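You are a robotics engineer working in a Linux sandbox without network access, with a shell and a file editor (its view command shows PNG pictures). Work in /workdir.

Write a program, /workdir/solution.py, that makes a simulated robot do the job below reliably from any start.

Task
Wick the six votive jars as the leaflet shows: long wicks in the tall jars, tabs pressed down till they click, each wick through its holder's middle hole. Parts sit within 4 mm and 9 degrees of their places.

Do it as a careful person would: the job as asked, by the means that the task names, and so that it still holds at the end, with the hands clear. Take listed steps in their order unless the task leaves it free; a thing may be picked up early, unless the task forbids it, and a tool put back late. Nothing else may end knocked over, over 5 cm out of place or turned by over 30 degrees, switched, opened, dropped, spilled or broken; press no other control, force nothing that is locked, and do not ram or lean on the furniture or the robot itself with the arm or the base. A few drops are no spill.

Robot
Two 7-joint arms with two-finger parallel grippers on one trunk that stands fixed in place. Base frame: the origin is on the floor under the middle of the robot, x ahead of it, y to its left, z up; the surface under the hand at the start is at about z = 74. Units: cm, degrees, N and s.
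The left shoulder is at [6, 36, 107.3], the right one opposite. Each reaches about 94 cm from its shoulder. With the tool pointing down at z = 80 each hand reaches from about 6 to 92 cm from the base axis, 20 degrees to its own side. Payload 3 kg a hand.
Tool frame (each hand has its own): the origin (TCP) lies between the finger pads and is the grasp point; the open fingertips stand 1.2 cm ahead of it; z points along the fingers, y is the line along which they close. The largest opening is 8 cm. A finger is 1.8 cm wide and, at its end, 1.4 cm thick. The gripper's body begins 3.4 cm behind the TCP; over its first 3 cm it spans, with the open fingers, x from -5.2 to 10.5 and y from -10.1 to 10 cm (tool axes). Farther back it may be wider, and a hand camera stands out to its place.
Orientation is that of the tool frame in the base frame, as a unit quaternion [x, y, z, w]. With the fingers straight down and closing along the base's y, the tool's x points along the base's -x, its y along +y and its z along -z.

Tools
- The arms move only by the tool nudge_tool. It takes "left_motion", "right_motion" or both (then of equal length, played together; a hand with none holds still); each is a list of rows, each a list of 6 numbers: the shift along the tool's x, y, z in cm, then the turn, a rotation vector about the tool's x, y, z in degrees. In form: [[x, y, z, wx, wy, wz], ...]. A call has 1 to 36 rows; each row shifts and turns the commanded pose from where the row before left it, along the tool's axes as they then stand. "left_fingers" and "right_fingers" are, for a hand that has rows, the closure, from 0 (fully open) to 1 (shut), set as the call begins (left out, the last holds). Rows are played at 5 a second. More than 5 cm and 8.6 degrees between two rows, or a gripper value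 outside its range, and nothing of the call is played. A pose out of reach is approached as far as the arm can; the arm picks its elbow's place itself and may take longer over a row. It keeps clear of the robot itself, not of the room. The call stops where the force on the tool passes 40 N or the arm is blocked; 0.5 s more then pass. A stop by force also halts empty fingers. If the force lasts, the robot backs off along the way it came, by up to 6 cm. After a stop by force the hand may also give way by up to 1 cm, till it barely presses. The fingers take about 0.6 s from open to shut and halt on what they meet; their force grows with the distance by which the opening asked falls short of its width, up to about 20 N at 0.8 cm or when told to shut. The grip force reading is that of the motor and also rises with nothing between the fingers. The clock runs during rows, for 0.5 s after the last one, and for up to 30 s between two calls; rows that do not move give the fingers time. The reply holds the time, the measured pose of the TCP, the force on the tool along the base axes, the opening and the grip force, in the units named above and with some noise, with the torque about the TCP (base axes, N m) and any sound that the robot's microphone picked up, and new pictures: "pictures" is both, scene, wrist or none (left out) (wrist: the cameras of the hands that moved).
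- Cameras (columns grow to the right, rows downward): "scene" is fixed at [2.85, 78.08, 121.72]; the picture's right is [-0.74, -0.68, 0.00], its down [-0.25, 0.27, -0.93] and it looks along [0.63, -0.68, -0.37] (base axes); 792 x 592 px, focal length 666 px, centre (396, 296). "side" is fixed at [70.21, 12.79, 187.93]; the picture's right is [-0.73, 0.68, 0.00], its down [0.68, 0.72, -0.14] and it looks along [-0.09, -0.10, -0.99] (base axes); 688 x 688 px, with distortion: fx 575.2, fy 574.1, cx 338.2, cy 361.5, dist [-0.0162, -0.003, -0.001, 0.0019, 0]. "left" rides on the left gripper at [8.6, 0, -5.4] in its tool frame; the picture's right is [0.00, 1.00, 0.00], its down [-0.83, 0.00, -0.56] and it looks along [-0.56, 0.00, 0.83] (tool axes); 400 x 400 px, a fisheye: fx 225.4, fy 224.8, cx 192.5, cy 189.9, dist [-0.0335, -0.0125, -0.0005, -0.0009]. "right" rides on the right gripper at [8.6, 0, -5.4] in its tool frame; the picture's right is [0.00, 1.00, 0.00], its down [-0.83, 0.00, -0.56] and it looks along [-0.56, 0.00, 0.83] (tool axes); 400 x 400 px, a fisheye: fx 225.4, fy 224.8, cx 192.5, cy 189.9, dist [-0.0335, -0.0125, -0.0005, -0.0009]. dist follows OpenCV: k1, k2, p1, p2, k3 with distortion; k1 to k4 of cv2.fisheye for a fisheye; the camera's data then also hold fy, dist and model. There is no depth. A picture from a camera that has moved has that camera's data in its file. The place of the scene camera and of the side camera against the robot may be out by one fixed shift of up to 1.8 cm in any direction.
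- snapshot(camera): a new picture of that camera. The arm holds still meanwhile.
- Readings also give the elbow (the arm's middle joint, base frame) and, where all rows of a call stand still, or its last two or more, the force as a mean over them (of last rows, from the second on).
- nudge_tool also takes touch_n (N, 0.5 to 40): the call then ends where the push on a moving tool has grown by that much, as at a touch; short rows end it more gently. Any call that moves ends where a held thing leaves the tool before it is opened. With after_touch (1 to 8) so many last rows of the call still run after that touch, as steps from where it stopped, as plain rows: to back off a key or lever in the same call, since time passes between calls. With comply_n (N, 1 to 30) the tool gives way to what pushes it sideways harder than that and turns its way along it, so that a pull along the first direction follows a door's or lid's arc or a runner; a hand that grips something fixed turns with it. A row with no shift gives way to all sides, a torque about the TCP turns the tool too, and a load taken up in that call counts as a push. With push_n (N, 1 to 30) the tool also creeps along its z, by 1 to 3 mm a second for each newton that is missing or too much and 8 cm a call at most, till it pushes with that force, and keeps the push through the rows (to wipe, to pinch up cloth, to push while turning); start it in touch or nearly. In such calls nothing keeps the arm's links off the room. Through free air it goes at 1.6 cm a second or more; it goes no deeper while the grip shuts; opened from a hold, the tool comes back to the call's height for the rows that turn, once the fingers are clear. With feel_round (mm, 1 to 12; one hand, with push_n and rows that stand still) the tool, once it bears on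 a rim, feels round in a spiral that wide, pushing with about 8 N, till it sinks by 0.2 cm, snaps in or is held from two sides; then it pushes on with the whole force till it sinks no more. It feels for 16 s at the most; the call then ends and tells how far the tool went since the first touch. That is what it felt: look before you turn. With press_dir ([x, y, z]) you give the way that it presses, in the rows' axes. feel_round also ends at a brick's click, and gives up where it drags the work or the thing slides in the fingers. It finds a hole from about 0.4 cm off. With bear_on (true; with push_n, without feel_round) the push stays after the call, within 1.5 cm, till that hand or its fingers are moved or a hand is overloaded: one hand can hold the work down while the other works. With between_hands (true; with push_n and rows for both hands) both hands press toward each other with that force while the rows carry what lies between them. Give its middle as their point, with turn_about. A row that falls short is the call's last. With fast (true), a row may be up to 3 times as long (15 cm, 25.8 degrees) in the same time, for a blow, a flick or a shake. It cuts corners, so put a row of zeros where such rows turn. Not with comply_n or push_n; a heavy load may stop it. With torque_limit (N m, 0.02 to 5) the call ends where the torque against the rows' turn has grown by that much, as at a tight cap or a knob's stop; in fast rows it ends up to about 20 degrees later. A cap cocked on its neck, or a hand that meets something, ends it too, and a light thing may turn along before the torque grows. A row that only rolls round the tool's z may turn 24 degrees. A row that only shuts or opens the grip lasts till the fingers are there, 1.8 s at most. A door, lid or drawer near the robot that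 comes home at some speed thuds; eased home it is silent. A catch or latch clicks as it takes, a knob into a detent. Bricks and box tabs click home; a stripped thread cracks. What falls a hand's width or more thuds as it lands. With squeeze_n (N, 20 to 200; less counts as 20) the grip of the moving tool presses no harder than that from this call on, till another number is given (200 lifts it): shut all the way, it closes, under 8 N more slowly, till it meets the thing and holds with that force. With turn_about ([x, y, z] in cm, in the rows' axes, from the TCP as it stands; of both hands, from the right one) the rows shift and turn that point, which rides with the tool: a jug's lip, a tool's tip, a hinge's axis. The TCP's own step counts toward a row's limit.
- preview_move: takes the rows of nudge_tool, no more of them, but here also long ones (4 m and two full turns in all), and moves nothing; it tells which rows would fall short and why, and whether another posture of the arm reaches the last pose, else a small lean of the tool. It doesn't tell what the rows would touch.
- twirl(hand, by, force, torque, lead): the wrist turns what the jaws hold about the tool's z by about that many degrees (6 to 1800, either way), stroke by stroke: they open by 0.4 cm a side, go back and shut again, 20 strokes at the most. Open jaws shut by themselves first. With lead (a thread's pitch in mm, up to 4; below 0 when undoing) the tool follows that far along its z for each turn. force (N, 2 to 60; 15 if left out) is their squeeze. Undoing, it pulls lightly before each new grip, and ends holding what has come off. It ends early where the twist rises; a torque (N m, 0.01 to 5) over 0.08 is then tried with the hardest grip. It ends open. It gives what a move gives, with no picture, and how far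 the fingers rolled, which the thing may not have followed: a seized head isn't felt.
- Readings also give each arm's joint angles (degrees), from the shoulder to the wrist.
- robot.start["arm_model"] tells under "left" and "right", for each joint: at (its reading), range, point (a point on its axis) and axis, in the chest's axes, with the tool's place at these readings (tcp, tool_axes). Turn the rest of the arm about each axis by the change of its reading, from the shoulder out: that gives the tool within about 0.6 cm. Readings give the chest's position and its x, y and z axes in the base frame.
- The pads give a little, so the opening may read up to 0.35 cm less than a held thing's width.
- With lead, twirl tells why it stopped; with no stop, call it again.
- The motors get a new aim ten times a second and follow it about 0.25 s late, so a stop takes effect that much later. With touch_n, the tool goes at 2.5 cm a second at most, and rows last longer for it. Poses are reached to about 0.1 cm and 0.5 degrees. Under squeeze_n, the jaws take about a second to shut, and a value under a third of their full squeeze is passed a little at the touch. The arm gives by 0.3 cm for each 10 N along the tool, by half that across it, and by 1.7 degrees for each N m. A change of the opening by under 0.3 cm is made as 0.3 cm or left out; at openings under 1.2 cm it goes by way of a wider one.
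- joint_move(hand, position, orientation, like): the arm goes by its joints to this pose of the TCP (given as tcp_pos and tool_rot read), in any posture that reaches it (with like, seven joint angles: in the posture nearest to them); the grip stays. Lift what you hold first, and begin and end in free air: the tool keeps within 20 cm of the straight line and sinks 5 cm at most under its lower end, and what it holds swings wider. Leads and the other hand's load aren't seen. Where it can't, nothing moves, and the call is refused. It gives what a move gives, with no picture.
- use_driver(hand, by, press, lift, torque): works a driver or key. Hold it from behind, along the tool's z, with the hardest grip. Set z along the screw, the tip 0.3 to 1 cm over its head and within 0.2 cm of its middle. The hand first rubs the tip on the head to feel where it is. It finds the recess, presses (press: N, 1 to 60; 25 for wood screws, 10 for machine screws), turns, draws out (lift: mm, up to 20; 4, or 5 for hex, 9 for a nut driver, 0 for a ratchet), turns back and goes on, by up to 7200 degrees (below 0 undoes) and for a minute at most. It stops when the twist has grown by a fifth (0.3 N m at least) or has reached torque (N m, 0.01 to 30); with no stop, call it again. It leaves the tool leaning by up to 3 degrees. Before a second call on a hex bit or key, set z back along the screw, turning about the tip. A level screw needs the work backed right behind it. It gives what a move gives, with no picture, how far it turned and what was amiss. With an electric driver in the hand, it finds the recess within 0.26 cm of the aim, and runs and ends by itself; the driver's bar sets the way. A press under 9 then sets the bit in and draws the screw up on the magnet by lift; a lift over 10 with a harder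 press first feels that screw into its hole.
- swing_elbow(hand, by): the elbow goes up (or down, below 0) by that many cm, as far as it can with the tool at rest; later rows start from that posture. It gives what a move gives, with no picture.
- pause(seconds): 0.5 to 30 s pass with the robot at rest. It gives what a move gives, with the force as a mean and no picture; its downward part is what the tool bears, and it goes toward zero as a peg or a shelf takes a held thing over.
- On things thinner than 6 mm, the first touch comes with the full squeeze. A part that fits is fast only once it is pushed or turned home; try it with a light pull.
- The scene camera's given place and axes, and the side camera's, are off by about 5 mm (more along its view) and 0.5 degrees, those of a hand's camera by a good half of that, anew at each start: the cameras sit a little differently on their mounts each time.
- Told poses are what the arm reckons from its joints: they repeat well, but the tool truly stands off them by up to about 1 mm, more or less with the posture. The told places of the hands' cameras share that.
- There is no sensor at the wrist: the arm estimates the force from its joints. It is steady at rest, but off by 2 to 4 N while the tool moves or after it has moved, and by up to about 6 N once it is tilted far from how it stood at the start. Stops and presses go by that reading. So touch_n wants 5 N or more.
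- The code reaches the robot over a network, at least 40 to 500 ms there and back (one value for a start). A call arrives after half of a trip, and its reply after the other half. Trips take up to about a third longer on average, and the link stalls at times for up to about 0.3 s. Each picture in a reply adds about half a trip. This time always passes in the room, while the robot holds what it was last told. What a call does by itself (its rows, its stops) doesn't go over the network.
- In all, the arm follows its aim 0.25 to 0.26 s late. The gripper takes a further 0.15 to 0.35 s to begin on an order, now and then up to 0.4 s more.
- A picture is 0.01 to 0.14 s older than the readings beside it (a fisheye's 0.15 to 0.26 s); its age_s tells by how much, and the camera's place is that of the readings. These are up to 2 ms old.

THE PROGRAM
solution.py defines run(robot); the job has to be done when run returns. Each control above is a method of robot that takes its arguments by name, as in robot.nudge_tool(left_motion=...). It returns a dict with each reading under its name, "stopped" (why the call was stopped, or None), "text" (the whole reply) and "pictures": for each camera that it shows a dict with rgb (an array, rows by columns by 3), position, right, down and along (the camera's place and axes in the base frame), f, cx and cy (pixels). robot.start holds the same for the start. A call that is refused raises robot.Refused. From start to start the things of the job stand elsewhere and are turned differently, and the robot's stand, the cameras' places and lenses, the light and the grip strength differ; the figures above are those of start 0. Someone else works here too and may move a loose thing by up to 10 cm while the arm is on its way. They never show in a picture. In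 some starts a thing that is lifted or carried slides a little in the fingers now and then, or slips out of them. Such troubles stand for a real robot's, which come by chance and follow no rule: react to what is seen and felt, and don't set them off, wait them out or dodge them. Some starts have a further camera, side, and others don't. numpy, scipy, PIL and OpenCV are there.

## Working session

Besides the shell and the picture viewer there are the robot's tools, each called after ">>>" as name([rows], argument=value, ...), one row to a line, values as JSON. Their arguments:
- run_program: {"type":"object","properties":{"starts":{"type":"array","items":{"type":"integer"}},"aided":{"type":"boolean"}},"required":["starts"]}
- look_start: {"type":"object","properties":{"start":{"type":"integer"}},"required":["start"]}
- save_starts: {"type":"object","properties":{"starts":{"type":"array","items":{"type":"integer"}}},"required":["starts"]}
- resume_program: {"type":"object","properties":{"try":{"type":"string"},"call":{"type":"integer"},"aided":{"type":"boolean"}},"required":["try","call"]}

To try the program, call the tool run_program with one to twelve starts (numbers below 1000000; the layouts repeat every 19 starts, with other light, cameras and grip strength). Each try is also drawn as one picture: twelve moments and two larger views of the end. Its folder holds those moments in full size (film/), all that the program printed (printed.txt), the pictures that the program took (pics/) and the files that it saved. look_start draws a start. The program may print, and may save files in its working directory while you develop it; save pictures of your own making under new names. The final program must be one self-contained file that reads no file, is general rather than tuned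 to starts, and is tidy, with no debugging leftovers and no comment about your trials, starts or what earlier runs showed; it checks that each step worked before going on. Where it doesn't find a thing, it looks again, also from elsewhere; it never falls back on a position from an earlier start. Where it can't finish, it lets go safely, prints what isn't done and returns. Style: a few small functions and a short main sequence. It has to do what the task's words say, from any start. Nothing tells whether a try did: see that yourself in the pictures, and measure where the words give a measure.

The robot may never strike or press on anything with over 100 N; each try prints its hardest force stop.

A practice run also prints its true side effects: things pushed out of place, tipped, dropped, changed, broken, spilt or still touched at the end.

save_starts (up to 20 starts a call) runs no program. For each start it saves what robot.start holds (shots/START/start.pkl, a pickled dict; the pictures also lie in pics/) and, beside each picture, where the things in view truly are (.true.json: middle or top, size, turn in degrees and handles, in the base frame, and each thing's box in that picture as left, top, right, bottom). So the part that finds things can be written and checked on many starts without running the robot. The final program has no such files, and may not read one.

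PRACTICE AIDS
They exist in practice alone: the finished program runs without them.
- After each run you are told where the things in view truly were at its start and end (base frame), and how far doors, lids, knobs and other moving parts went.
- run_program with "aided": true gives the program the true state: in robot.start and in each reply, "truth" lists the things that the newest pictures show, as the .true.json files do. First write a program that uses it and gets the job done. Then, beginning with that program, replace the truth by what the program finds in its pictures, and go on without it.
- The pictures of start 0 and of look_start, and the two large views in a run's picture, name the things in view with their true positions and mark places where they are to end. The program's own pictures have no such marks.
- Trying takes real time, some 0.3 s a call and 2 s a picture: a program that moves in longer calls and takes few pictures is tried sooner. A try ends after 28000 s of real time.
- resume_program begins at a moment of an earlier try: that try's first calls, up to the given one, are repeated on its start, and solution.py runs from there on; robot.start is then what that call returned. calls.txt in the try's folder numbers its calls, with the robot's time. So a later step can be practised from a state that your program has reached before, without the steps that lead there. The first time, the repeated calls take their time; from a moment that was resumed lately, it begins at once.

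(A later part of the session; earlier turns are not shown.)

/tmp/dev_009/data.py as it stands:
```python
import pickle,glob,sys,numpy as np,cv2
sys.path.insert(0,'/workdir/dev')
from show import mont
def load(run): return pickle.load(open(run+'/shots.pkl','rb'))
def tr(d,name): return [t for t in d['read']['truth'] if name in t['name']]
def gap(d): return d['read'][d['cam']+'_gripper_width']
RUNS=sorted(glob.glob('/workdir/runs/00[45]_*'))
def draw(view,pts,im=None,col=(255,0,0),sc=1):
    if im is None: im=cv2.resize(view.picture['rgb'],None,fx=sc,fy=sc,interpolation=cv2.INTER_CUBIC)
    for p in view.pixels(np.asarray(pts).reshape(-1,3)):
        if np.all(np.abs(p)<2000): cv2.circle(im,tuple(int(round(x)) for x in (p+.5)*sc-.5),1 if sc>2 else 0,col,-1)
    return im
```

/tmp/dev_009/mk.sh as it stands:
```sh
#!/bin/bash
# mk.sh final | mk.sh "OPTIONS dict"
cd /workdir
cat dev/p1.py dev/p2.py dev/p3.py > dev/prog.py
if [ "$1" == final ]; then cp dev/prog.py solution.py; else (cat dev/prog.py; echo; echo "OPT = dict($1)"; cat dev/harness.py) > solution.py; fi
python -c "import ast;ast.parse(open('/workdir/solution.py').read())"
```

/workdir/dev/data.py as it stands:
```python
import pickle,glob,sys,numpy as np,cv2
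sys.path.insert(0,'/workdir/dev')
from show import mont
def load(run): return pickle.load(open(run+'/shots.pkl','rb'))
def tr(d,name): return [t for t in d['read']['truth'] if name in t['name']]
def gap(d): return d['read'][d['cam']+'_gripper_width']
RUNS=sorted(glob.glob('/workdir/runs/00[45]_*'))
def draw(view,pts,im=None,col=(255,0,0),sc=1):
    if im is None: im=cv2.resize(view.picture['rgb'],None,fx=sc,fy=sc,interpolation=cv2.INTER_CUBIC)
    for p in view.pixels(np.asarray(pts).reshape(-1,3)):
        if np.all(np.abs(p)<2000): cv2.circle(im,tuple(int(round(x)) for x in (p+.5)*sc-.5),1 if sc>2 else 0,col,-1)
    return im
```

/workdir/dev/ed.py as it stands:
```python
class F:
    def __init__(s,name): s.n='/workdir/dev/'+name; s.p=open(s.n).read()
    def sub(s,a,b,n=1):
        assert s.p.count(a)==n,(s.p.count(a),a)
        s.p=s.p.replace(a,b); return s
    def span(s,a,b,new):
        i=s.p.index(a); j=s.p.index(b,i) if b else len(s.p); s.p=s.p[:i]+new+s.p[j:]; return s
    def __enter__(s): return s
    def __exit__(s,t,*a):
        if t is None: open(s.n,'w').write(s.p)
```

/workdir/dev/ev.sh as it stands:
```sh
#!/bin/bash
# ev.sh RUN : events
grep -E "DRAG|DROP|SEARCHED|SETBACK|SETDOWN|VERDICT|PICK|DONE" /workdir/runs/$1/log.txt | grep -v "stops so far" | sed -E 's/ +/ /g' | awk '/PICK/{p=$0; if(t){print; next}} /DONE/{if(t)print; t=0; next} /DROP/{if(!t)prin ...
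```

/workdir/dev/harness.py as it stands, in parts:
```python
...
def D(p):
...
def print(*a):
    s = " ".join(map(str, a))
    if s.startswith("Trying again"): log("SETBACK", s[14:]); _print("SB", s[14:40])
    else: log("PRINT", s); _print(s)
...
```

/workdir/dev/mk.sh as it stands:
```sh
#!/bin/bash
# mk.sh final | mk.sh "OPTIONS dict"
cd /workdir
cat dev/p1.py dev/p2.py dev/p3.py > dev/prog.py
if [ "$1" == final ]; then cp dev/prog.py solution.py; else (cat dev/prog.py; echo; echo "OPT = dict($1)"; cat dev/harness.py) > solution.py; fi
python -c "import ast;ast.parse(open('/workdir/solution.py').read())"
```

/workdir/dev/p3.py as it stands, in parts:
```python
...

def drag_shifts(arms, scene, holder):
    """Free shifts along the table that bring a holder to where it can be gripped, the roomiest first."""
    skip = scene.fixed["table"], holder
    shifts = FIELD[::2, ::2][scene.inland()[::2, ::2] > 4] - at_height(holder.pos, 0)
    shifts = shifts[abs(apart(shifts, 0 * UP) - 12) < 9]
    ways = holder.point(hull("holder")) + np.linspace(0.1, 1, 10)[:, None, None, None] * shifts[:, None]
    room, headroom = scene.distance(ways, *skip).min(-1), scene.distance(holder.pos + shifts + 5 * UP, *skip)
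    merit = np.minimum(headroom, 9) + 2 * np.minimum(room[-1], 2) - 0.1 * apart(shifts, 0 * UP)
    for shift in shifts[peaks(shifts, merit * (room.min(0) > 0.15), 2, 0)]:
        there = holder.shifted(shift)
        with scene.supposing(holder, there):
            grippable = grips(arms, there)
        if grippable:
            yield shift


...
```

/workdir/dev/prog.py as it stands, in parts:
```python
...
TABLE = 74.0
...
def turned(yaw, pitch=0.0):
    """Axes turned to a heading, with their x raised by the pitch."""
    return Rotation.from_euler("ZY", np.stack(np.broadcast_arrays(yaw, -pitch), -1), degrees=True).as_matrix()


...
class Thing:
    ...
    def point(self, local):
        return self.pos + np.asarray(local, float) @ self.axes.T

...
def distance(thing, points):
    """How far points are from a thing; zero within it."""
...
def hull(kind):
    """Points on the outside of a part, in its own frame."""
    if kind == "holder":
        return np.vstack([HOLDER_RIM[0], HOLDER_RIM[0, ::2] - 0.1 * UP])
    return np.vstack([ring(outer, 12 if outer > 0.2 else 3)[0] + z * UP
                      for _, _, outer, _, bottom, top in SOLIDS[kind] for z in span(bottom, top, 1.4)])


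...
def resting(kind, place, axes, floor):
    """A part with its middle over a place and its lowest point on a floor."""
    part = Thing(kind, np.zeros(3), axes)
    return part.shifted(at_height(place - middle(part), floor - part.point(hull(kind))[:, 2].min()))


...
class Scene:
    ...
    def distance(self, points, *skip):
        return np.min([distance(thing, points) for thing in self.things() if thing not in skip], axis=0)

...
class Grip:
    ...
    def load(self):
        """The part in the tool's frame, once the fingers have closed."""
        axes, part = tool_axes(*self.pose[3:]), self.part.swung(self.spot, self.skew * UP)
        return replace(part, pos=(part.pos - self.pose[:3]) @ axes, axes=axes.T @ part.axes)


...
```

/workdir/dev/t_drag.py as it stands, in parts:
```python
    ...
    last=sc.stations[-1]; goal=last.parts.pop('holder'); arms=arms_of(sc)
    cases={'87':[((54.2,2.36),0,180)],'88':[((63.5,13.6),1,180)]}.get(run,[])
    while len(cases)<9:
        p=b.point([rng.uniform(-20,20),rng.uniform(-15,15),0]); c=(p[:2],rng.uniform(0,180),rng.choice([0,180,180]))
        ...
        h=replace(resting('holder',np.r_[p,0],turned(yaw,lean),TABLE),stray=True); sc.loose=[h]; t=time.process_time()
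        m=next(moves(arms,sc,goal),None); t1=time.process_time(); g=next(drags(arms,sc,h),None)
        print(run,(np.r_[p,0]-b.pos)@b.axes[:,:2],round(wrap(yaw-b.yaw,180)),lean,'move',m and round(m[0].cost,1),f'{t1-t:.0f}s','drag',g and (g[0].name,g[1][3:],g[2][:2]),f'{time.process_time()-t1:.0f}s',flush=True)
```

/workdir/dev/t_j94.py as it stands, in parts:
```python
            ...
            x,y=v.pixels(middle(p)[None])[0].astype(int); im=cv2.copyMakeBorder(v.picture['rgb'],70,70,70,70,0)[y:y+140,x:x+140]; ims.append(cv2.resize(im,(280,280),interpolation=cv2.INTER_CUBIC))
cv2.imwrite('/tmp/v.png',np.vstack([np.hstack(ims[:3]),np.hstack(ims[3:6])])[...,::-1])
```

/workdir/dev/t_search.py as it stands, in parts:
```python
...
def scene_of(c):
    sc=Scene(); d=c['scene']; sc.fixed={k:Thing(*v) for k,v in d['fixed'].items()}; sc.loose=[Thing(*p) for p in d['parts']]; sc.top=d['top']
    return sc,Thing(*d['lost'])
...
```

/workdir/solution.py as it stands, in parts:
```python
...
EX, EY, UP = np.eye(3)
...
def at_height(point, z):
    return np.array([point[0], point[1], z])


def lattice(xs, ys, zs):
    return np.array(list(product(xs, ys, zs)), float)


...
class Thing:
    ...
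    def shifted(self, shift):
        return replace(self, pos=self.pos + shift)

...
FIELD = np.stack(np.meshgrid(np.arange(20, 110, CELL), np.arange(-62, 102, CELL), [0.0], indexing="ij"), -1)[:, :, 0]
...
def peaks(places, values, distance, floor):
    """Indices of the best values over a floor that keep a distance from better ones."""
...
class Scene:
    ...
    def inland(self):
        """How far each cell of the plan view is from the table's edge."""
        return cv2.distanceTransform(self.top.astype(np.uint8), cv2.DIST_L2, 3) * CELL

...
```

>>> run_program(starts=[11,30,12,31,13,15], aided=true)

```text
start 11: the program ran to its end; ended at 901 s after 409 calls; force stops 0; side effects: none; picture: runs/020_start11/film.png
truly, at the start (base frame, cm): pouring board middle [58.9, 19.7, 75.1], turned -94.0 degrees; tall votive jar middle [47.2, 43.7, 77.9], turned 159.0 degrees; small wick holder middle [51.1, -1.8, 76.5], turned -3.0 degrees; tall votive jar middle [78.7, 53.0, 77.9], turned -56.0 degrees; small wick holder middle [50.9, -6.0, 76.5], turned -3.0 degrees; tall votive jar middle [49.2, 66.6, 77.9], turned -46.0 degrees; small wick holder middle [50.6, -10.3, 76.5], turned -3.0 degrees; short votive jar middle [73.1, 63.2, 76.7], turned 21.0 degrees; small wick holder middle [50.3, -14.6, 76.5], turned -3.0 degrees; short votive jar middle [61.6, 68.0, 76.7], turned -123.0 degrees; small wick holder middle [50.1, -18.9, 76.5], turned -3.0 degrees; short votive jar middle [55.5, 53.5, 76.7], turned 32.0 degrees; small wick holder middle [49.8, -23.2, 76.5], turned -3.0 degrees; long wick middle [70.5, -6.8, 79.7], turned 79.0 degrees; long wick middle [69.7, -10.8, 79.7], turned 79.0 degrees; long wick middle [68.9, -14.7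, 79.7], turned 79.0 degrees
truly, at the end (base frame, cm): pouring board middle [58.9, 19.7, 75.1], turned -94.0 degrees; tall votive jar middle [63.0, 9.3, 78.9], turned 115.0 degrees; small wick holder middle [53.9, 20.1, 80.1], turned -5.0 degrees; tall votive jar middle [63.9, 19.4, 78.9], turned -86.0 degrees; small wick holder middle [64.7, 29.4, 82.5], turned -5.0 degrees; tall votive jar middle [64.6, 29.4, 78.9], turned -74.0 degrees; small wick holder middle [53.0, 10.1, 80.1], turned 175.0 degrees; short votive jar middle [53.8, 20.1, 77.7], turned -9.0 degrees; small wick holder middle [63.9, 19.4, 82.5], turned -5.0 degrees; short votive jar middle [54.6, 30.1, 77.7], turned -152.0 degrees; small wick holder middle [63.0, 9.4, 82.5], turned -5.0 degrees; short votive jar middle [53.1, 10.2, 77.7], turned -14.0 degrees; small wick holder middle [54.5, 30.1, 80.1], turned -5.0 degrees; long wick middle [64.6, 29.4, 80.5], turned 93.0 degrees; long wick middle [63.9, 19.4, 80.5], turned 93.0 degrees; long wick middle [63.0, 9.3, 80.5], turned 94.0 degrees
SB a part slipped out of the 
All six jars are wicked.
VERDICT 0 bad; calls 406 clock 901

start 30: the program ran to its end; ended at 1140 s after 439 calls; force stops 0; side effects: none; picture: runs/020_start30/film.png
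truly, at the start (base frame, cm): pouring board middle [58.9, 19.7, 75.1], turned -94.0 degrees; tall votive jar middle [47.2, 43.8, 77.9], turned 159.0 degrees; small wick holder middle [51.1, -1.7, 76.5], turned -3.0 degrees; tall votive jar middle [78.7, 53.1, 77.9], turned -56.0 degrees; small wick holder middle [50.9, -6.0, 76.5], turned -3.0 degrees; tall votive jar middle [49.2, 66.6, 77.9], turned -46.0 degrees; small wick holder middle [50.6, -10.3, 76.5], turned -3.0 degrees; short votive jar middle [73.1, 63.2, 76.7], turned 21.0 degrees; small wick holder middle [50.3, -14.6, 76.5], turned -3.0 degrees; short votive jar middle [61.6, 68.1, 76.7], turned -123.0 degrees; small wick holder middle [50.1, -18.9, 76.5], turned -3.0 degrees; short votive jar middle [55.5, 53.5, 76.7], turned 32.0 degrees; small wick holder middle [49.8, -23.2, 76.5], turned -3.0 degrees; long wick middle [70.5, -6.8, 79.7], turned 79.0 degrees; long wick middle [69.7, -10.7, 79.7], turned 79.0 degrees; long wick middle [68.9, -14.7, 79.7], turned 79.0 degrees
truly, at the end (base frame, cm): pouring board middle [58.9, 19.7, 75.1], turned -94.0 degrees; tall votive jar middle [63.0, 9.3, 78.9], turned 115.0 degrees; small wick holder middle [53.9, 20.0, 80.1], turned -4.0 degrees; tall votive jar middle [63.8, 19.3, 78.9], turned -87.0 degrees; small wick holder middle [53.7, 2.5, 74.5], turned 11.0 degrees; tall votive jar middle [64.5, 29.3, 78.9], turned -76.0 degrees; small wick holder middle [64.6, 29.4, 82.5], turned -5.0 degrees; short votive jar middle [53.9, 20.1, 77.7], turned -8.0 degrees; small wick holder middle [63.8, 19.2, 82.5], turned -4.0 degrees; short votive jar middle [54.7, 30.0, 77.7], turned -153.0 degrees; small wick holder middle [63.1, 9.2, 82.5], turned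 -4.0 degrees; short votive jar middle [53.1, 10.0, 77.7], turned -15.0 degrees; small wick holder middle [54.6, 30.0, 80.1], turned -4.0 degrees; long wick middle [64.5, 29.3, 80.5], turned 94.0 degrees; long wick middle [63.8, 19.3, 80.5], turned 94.0 degrees; long wick middle [63.0, 9.3, 80.5], turned 94.0 degrees
SB a part slipped out of the 
SB a part slipped out of the 
SB the fingers didn't get hol
SB the fingers didn't get hol
Not fitted: ['holder']
VERDICT 1 bad; calls 436 clock 1139

start 12: the program ran to its end; ended at 820 s after 422 calls; force stops 0; side effects: none; picture: runs/020_start12/film.png
truly, at the start (base frame, cm): pouring board middle [62.9, 26.0, 75.1], turned 5.0 degrees; tall votive jar middle [74.6, 44.4, 77.9], turned 101.0 degrees; small wick holder middle [58.7, 7.2, 76.5], turned -17.0 degrees; tall votive jar middle [65.2, 54.5, 77.9], turned -16.0 degrees; small wick holder middle [57.5, 3.1, 76.5], turned -17.0 degrees; tall votive jar middle [59.1, 67.4, 77.9], turned 1.0 degrees; small wick holder middle [56.2, -1.1, 76.5], turned -17.0 degrees; short votive jar middle [62.4, 75.5, 76.7], turned 76.0 degrees; small wick holder middle [55.0, -5.2, 76.5], turned -17.0 degrees; short votive jar middle [74.8, 66.7, 76.7], turned 72.0 degrees; small wick holder middle [53.7, -9.3, 76.5], turned -17.0 degrees; short votive jar middle [51.7, 77.5, 76.7], turned 41.0 degrees; small wick holder middle [52.5, -13.4, 76.5], turned -17.0 degrees; long wick middle [74.7, 6.0, 79.7], turned 86.0 degrees; long wick middle [74.4, 2.0, 79.7], turned 86.0 degrees; long wick middle [74.1, -2.0, 79.7], turned 86.0 degrees
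truly, at the end (base frame, cm): pouring board middle [62.9, 26.0, 75.1], turned 5.0 degrees; tall votive jar middle [53.3, 20.0, 78.9], turned 75.0 degrees; small wick holder middle [73.4, 22.0, 82.5], turned -85.0 degrees; tall votive jar middle [63.2, 21.0, 78.9], turned -46.0 degrees; small wick holder middle [63.3, 20.9, 82.5], turned 95.0 degrees; tall votive jar middle [73.4, 22.0, 78.9], turned -44.0 degrees; small wick holder middle [53.2, 20.0, 82.5], turned -85.0 degrees; short votive jar middle [62.4, 30.9, 77.7], turned 91.0 degrees; small wick holder middle [72.1, 31.8, 80.1], turned -84.0 degrees; short votive jar middle [52.3, 30.0, 77.7], turned 12.0 degrees; small wick holder middle [62.3, 30.9, 80.1], turned -85.0 degrees; short votive jar middle [72.3, 31.8, 77.7], turned 41.0 degrees; small wick holder middle [52.4, 29.9, 80.1], turned -85.0 degrees; long wick middle [53.3, 20.0, 80.5], turned 89.0 degrees; long wick middle [63.2, 21.0, 80.5], turned 101.0 degrees; long wick middle [73.4, 22.0, 80.5], turned 101.0 degrees
SB a tall jar isn't where it 
SB a part slipped out of the 
All six jars are wicked.
VERDICT 0 bad; calls 419 clock 820

start 31: the program ran to its end; ended at 866 s after 428 calls; force stops 0; side effects: none; picture: runs/020_start31/film.png
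truly, at the start (base frame, cm): pouring board middle [62.9, 26.0, 75.1], turned 5.0 degrees; tall votive jar middle [74.6, 44.4, 77.9], turned 101.0 degrees; small wick holder middle [58.7, 7.2, 76.5], turned -17.0 degrees; tall votive jar middle [65.2, 54.5, 77.9], turned -16.0 degrees; small wick holder middle [57.5, 3.1, 76.5], turned -17.0 degrees; tall votive jar middle [59.1, 67.4, 77.9], turned 1.0 degrees; small wick holder middle [56.2, -1.1, 76.5], turned -17.0 degrees; short votive jar middle [62.4, 75.5, 76.7], turned 76.0 degrees; small wick holder middle [55.0, -5.2, 76.5], turned -17.0 degrees; short votive jar middle [74.8, 66.7, 76.7], turned 72.0 degrees; small wick holder middle [53.7, -9.3, 76.5], turned -17.0 degrees; short votive jar middle [51.7, 77.5, 76.7], turned 41.0 degrees; small wick holder middle [52.5, -13.4, 76.5], turned -17.0 degrees; long wick middle [74.7, 6.0, 79.7], turned 86.0 degrees; long wick middle [74.4, 2.0, 79.7], turned 86.0 degrees; long wick middle [74.1, -2.0, 79.7], turned 86.0 degrees
truly, at the end (base frame, cm): pouring board middle [62.9, 25.9, 75.1], turned 5.0 degrees; tall votive jar middle [53.3, 20.0, 78.9], turned 88.0 degrees; small wick holder middle [73.3, 21.9, 82.5], turned -85.0 degrees; tall votive jar middle [63.3, 20.9, 78.9], turned -45.0 degrees; small wick holder middle [63.4, 20.9, 82.5], turned -84.0 degrees; tall votive jar middle [73.2, 21.8, 78.9], turned -45.0 degrees; small wick holder middle [52.3, 29.8, 80.1], turned -85.0 degrees; short votive jar middle [62.5, 30.9, 77.7], turned 91.0 degrees; small wick holder middle [53.3, 19.9, 82.5], turned -84.0 degrees; short votive jar middle [52.4, 29.9, 77.7], turned 11.0 degrees; small wick holder middle [72.3, 31.7, 80.1], turned -85.0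 degrees; short votive jar middle [72.4, 31.8, 77.7], turned 41.0 degrees; small wick holder middle [62.4, 30.9, 80.1], turned -85.0 degrees; long wick middle [53.3, 20.0, 80.5], turned 93.0 degrees; long wick middle [63.3, 20.9, 80.5], turned 101.0 degrees; long wick middle [73.2, 21.8, 80.5], turned 101.0 degrees
SB a part slipped out of the 
SB a part slipped out of the 
All six jars are wicked.
VERDICT 0 bad; calls 425 clock 866

start 13: the program ran to its end; ended at 1118 s after 505 calls; force stops 0; side effects: none; picture: runs/020_start13/film.png
truly, at the start (base frame, cm): pouring board middle [68.7, 21.6, 75.1], turned 6.0 degrees; tall votive jar middle [67.3, 51.1, 77.9], turned -178.0 degrees; small wick holder middle [59.3, -1.2, 76.5], turned 12.0 degrees; tall votive jar middle [84.1, 51.3, 77.9], turned 91.0 degrees; small wick holder middle [60.2, -5.4, 76.5], turned 12.0 degrees; tall votive jar middle [61.6, 42.3, 77.9], turned 53.0 degrees; small wick holder middle [61.1, -9.6, 76.5], turned 12.0 degrees; short votive jar middle [77.1, 70.7, 76.7], turned -64.0 degrees; small wick holder middle [62.0, -13.8, 76.5], turned 12.0 degrees; short votive jar middle [52.8, 52.4, 76.7], turned 47.0 degrees; small wick holder middle [62.9, -18.0, 76.5], turned 12.0 degrees; short votive jar middle [74.8, 41.4, 76.7], turned 88.0 degrees; small wick holder middle [63.9, -22.2, 76.5], turned 12.0 degrees; long wick middle [77.7, -5.7, 79.7], turned 102.0 degrees; long wick middle [78.6, -9.6, 79.7], turned 102.0 degrees; long wick middle [79.4, -13.5, 79.7], turned 102.0 degrees
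truly, at the end (base frame, cm): pouring board middle [68.7, 21.5, 75.1], turned 6.0 degrees; tall votive jar middle [79.1, 17.7, 78.9], turned 152.0 degrees; small wick holder middle [79.2, 17.7, 82.5], turned -83.0 degrees; tall votive jar middle [69.3, 16.5, 78.9], turned 61.0 degrees; small wick holder middle [58.2, 25.3, 80.1], turned 97.0 degrees; tall votive jar middle [59.3, 15.4, 78.9], turned 37.0 degrees; small wick holder middle [69.3, 16.4, 82.5], turned -84.0 degrees; short votive jar middle [68.2, 26.4, 77.7], turned -139.0 degrees; small wick holder middle [59.4, 15.3, 82.5], turned 96.0 degrees; short votive jar middle [78.2, 27.5, 77.7], turned 76.0 degrees; small wick holder middle [78.1, 27.4, 80.1], turned -84.0 degrees; short votive jar middle [58.2, 25.3, 77.7], turned 43.0 degrees; small wick holder middle [68.3, 26.3, 80.1], turned -84.0 degrees; long wick middle [69.3, 16.5, 80.5], turned 116.0 degrees; long wick middle [59.3, 15.4, 80.5], turned 130.0 degrees; long wick middle [79.1, 17.7, 80.5], turned 100.0 degrees
SB a part slipped out of the 
All six jars are wicked.
VERDICT 0 bad; calls 502 clock 1118

start 15: the program ran to its end; ended at 1009 s after 429 calls; force stops 0; side effects: none; picture: runs/020_start15/film.png
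truly, at the start (base frame, cm): pouring board middle [69.4, 16.7, 75.1], turned -91.0 degrees; tall votive jar middle [61.0, 62.1, 77.9], turned 120.0 degrees; small wick holder middle [62.7, -10.7, 76.5], turned 0.0 degrees; tall votive jar middle [79.6, 68.6, 77.9], turned 141.0 degrees; small wick holder middle [62.6, -15.0, 76.5], turned 0.0 degrees; tall votive jar middle [69.6, 58.1, 77.9], turned -175.0 degrees; small wick holder middle [62.6, -19.3, 76.5], turned 0.0 degrees; short votive jar middle [75.8, 48.7, 76.7], turned 48.0 degrees; small wick holder middle [62.6, -23.6, 76.5], turned 0.0 degrees; short votive jar middle [57.7, 44.6, 76.7], turned -122.0 degrees; small wick holder middle [62.6, -27.9, 76.5], turned 0.0 degrees; short votive jar middle [57.0, 53.2, 76.7], turned -178.0 degrees; small wick holder middle [62.5, -32.2, 76.5], turned 0.0 degrees; long wick middle [71.6, -5.8, 79.7], turned 93.0 degrees; long wick middle [71.8, -9.8, 79.7], turned 93.0 degrees; long wick middle [72.1, -13.8, 79.7], turned 93.0 degrees
truly, at the end (base frame, cm): pouring board middle [69.4, 16.7, 75.1], turned -91.0 degrees; tall votive jar middle [74.4, 16.8, 78.9], turned 75.0 degrees; small wick holder middle [64.6, 27.0, 80.1], turned -1.0 degrees; tall votive jar middle [74.5, 26.8, 78.9], turned 111.0 degrees; small wick holder middle [74.4, 26.7, 82.5], turned -1.0 degrees; tall votive jar middle [74.1, 6.7, 78.9], turned 155.0 degrees; small wick holder middle [74.3, 16.7, 82.5], turned -2.0 degrees; short votive jar middle [64.3, 16.8, 77.7], turned 18.0 degrees; small wick holder middle [74.1, 6.8, 82.5], turned -1.0 degrees; short votive jar middle [64.1, 6.7, 77.7], turned -137.0 degrees; small wick holder middle [64.3, 16.8, 80.1], turned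 -1.0 degrees; short votive jar middle [64.6, 26.8, 77.7], turned 168.0 degrees; small wick holder middle [64.0, 6.7, 80.1], turned -2.0 degrees; long wick middle [74.5, 26.8, 80.5], turned 102.0 degrees; long wick middle [74.4, 16.8, 80.5], turned 103.0 degrees; long wick middle [74.1, 6.7, 80.5], turned 100.0 degrees
SB a part slipped out of the 
All six jars are wicked.
VERDICT 0 bad; calls 426 clock 1009
```

```bash
cd /workdir; grep -c "DRAGGED True" runs/020_*/log.txt | tr '\n' ' '; echo; dev/ev.sh 020_start30 165 | tail -9; grep -E "lower left (0\.[4-9]|[1-9])" runs/020_start30/log.txt | cut -c1-80; dev/ev.sh 020_start11 165 | grep -A4 DRAG; cat > dev/t_30.py <<'E'
import sys; sys.path.insert(0,'dev')
from t_search import *
S=load('runs/020_start30'); D=[d for d in S if d['scene']]
sc,lost=scene_of(D[-1]); h=replace(resting('holder',np.array([53.7,2.4,0]),turned(11),TABLE),stray=True)
for k in ('board','rack'): print(k,distance(sc.fixed[k],h.point(hull('holder'))).min())
cv2.imwrite('/tmp/v.png',np.hstack([d['rgb'][60:300,80:320] for d in D[-3:]])[...,::-1])
E
python dev/t_30.py
```

```text
runs/020_start11/log.txt:0 runs/020_start12/log.txt:0 runs/020_start13/log.txt:0 runs/020_start15/log.txt:0 runs/020_start30/log.txt:0 runs/020_start31/log.txt:1 
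1010.6 #408 PICK left <holder [53.73 2.4 74.46] y10 l0 s0.80 | err [ 0.03 -0.1 -0.04] dy-1> (-2, 0, -0.1) [ 51.55 2.03 75.99 -170.13 -45. ] gap 3.0 skew 0 cost 18.1
1031.8 #416 SETBACK the fingers didn't get hold of a holder.
1105.3 #429 SEARCHED <holder [53.73 2.41 74.46] y10 l0 s0.80 | err [ 0.03 -0.09 -0.04] dy-1>
1105.3 #429 DRAG? <holder [53.73 2.41 74.46] y10 l0 s0.80 | err [ 0.03 -0.09 -0.04] dy-1>
1105.3 #429 DRAGGED False [ 54.1 2.95 85.9 -125.15 -10. ]
1105.3 #429 DRAG? <holder [53.73 2.41 74.46] y10 l0 s0.80 | err [ 0.03 -0.09 -0.04] dy-1>
1105.3 #429 DRAGGED False [ 54.1 2.95 85.9 -125.15 -10. ]
1139.3 #436 VERDICT [('small wick holder', [53.7, 2.5, 74.5], np.float64(7.59), 11.0, 0)]
1139.3 #436 PRINT VERDICT 1 bad; calls 436 clock 1139
 272.9 #111    lower left 0.85 [ 1.8  1.2 -0.9] <short jar [53.11 10.01 78.55] y
 937.1 #394    lower left 0.52 [1.4 2.2 0.5] 
1027.8 #414    lower left 0.51 [2.3 2.4 0.3] 
board 0.39193110329175873
rack 0.0
```

View /tmp/v.png

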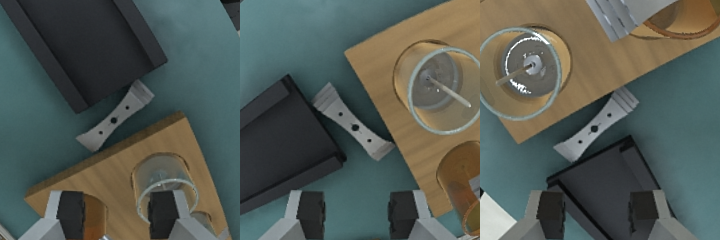

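```bash
cd /workdir/dev; python - <<'E'
from ed import F
with F('p3.py') as f:
    f.span('def drag_shifts(arms, scene, holder):','        there = holder.shifted(shift)','''def drag_shifts(arms, scene, holder):
    """Shifts along the table that bring a holder to where it can be gripped, the roomiest first; it may graze."""
    skip, spine = (scene.fixed["table"], holder), holder.point(lattice(span(-4, 4), [0], [0]))
    shifts = FIELD[::2, ::2][scene.inland()[::2, ::2] > 4] - at_height(holder.pos, 0)
    shifts = shifts[abs(np.linalg.norm(shifts, axis=1) - 12) < 9]
    room = scene.distance(spine + np.linspace(0.1, 1, 10)[:, None, None, None] * shifts[:, None], *skip).min(-1)
    headroom = scene.distance(holder.pos + shifts + 5 * UP, *skip)
    merit = np.minimum(headroom, 9) + 3 * np.minimum(room, 1.6).mean(0) - 0.1 * np.linalg.norm(shifts, axis=1)
    for shift in shifts[peaks(shifts, merit * (room.min(0) > 0.6), 2, 0)]:
''')
E
cd ..; dev/mk.sh final; awk 'length>120' solution.py; sed -i "s/cases={'87':\[((54.2,2.36),0,180)\]/cases={'87':[((54.2,2.36),0,180),((53.7,2.4),11,0),((54.05,1.64),-3,0)]/; s/while len(cases)<9/while len(cases)<6/; s/m=next(moves(arms,sc,goal),None)/m=None/" dev/t_drag.py; export OMP_NUM_THREADS=1; (python dev/t_drag.py 0 87 89 >/tmp/a 2>&1 &  python dev/t_drag.py 1 88 91 > /tmp/b 2>&1; wait); cat /tmp/a /tmp/b | sed 's/array//g; s/move None 0s//; s/[][(),]//g; s/  */ /g'
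```

```text
87 -17.9 3.4 -86 180 drag 'left' -80. -30. -12.2 1.6 2s
87 -17.9 3.9 -75 0 drag 'left' 60. 0. -11.7 1.6 1s
87 -18.6 3.5 -89 0 drag 'left' -90. -20. -12. 3.4 1s
87 -15.1 -12.7 10 0 drag 'left' 0. -10. 1.5 -2.9 5s
87 -18. -7. -74 0 drag 'left' -50. -20. -1.6 -3.4 2s
87 -18.4 -9.4 -70 180 drag 'left' -120. -20. -3.9 -2.9 2s
89 -17.7 -7.9 -88 0 drag 'left' 0. 20. 0.3 -6.9 1s
89 3.3 -11.9 -7 0 drag 'left' -110. -40. -0.1 -6.2 2s
89 8. -11.8 3 0 drag None 83s
89 -16.3 -10. -42 180 drag 'left' -140. -40. -1.3 -4.9 2s
89 -9.5 -12.8 -11 180 drag 'left' -110. -30. 12.6 -3.9 2s
89 -0.4 -11.6 0 180 drag 'right' -70. -40. 3.7 -6.1 2s
88 -0.6 -12.4 -5 180 drag 'left' -70. -30. -11.5 -1.6 21s
88 -16.8 -6.8 -82 0 drag 'left' 10. 30. 1.2 -8.5 1s
88 16.2 -12.1 62 180 drag None 10s
88 10.2 -12.7 19 180 drag 'left' -90. -30. -6.3 -3.4 2s
88 -18.1 -8. -85 0 drag 'left' 0. 20. 2.4 -7.2 1s
88 -17.9 -2.6 75 0 drag 'left' 10. 20. 2.7 -13.6 1s
91 -17.7 8.5 51 180 drag 'left' -90. -10. -9.6 -0.1 2s
91 -17.1 8. 83 180 drag 'left' -90. -10. -10.1 -0.6 2s
91 -15.2 -13.3 2 0 drag None 25s
91 -15.6 -11.1 -11 0 drag None 24s
91 -14.6 12.4 44 180 drag 'left' -110. -10. -5.7 -3.3 1s
91 -8. 11.7 -4 0 drag 'left' 0. 30. -6.6 1.2 1s
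```

```bash
cd /workdir; dev/mk.sh final; cp solution.py dev/bak/final_v4.py; grep -c "harness" solution.py; wc -l solution.py
```

```text
0
1651 solution.py
```

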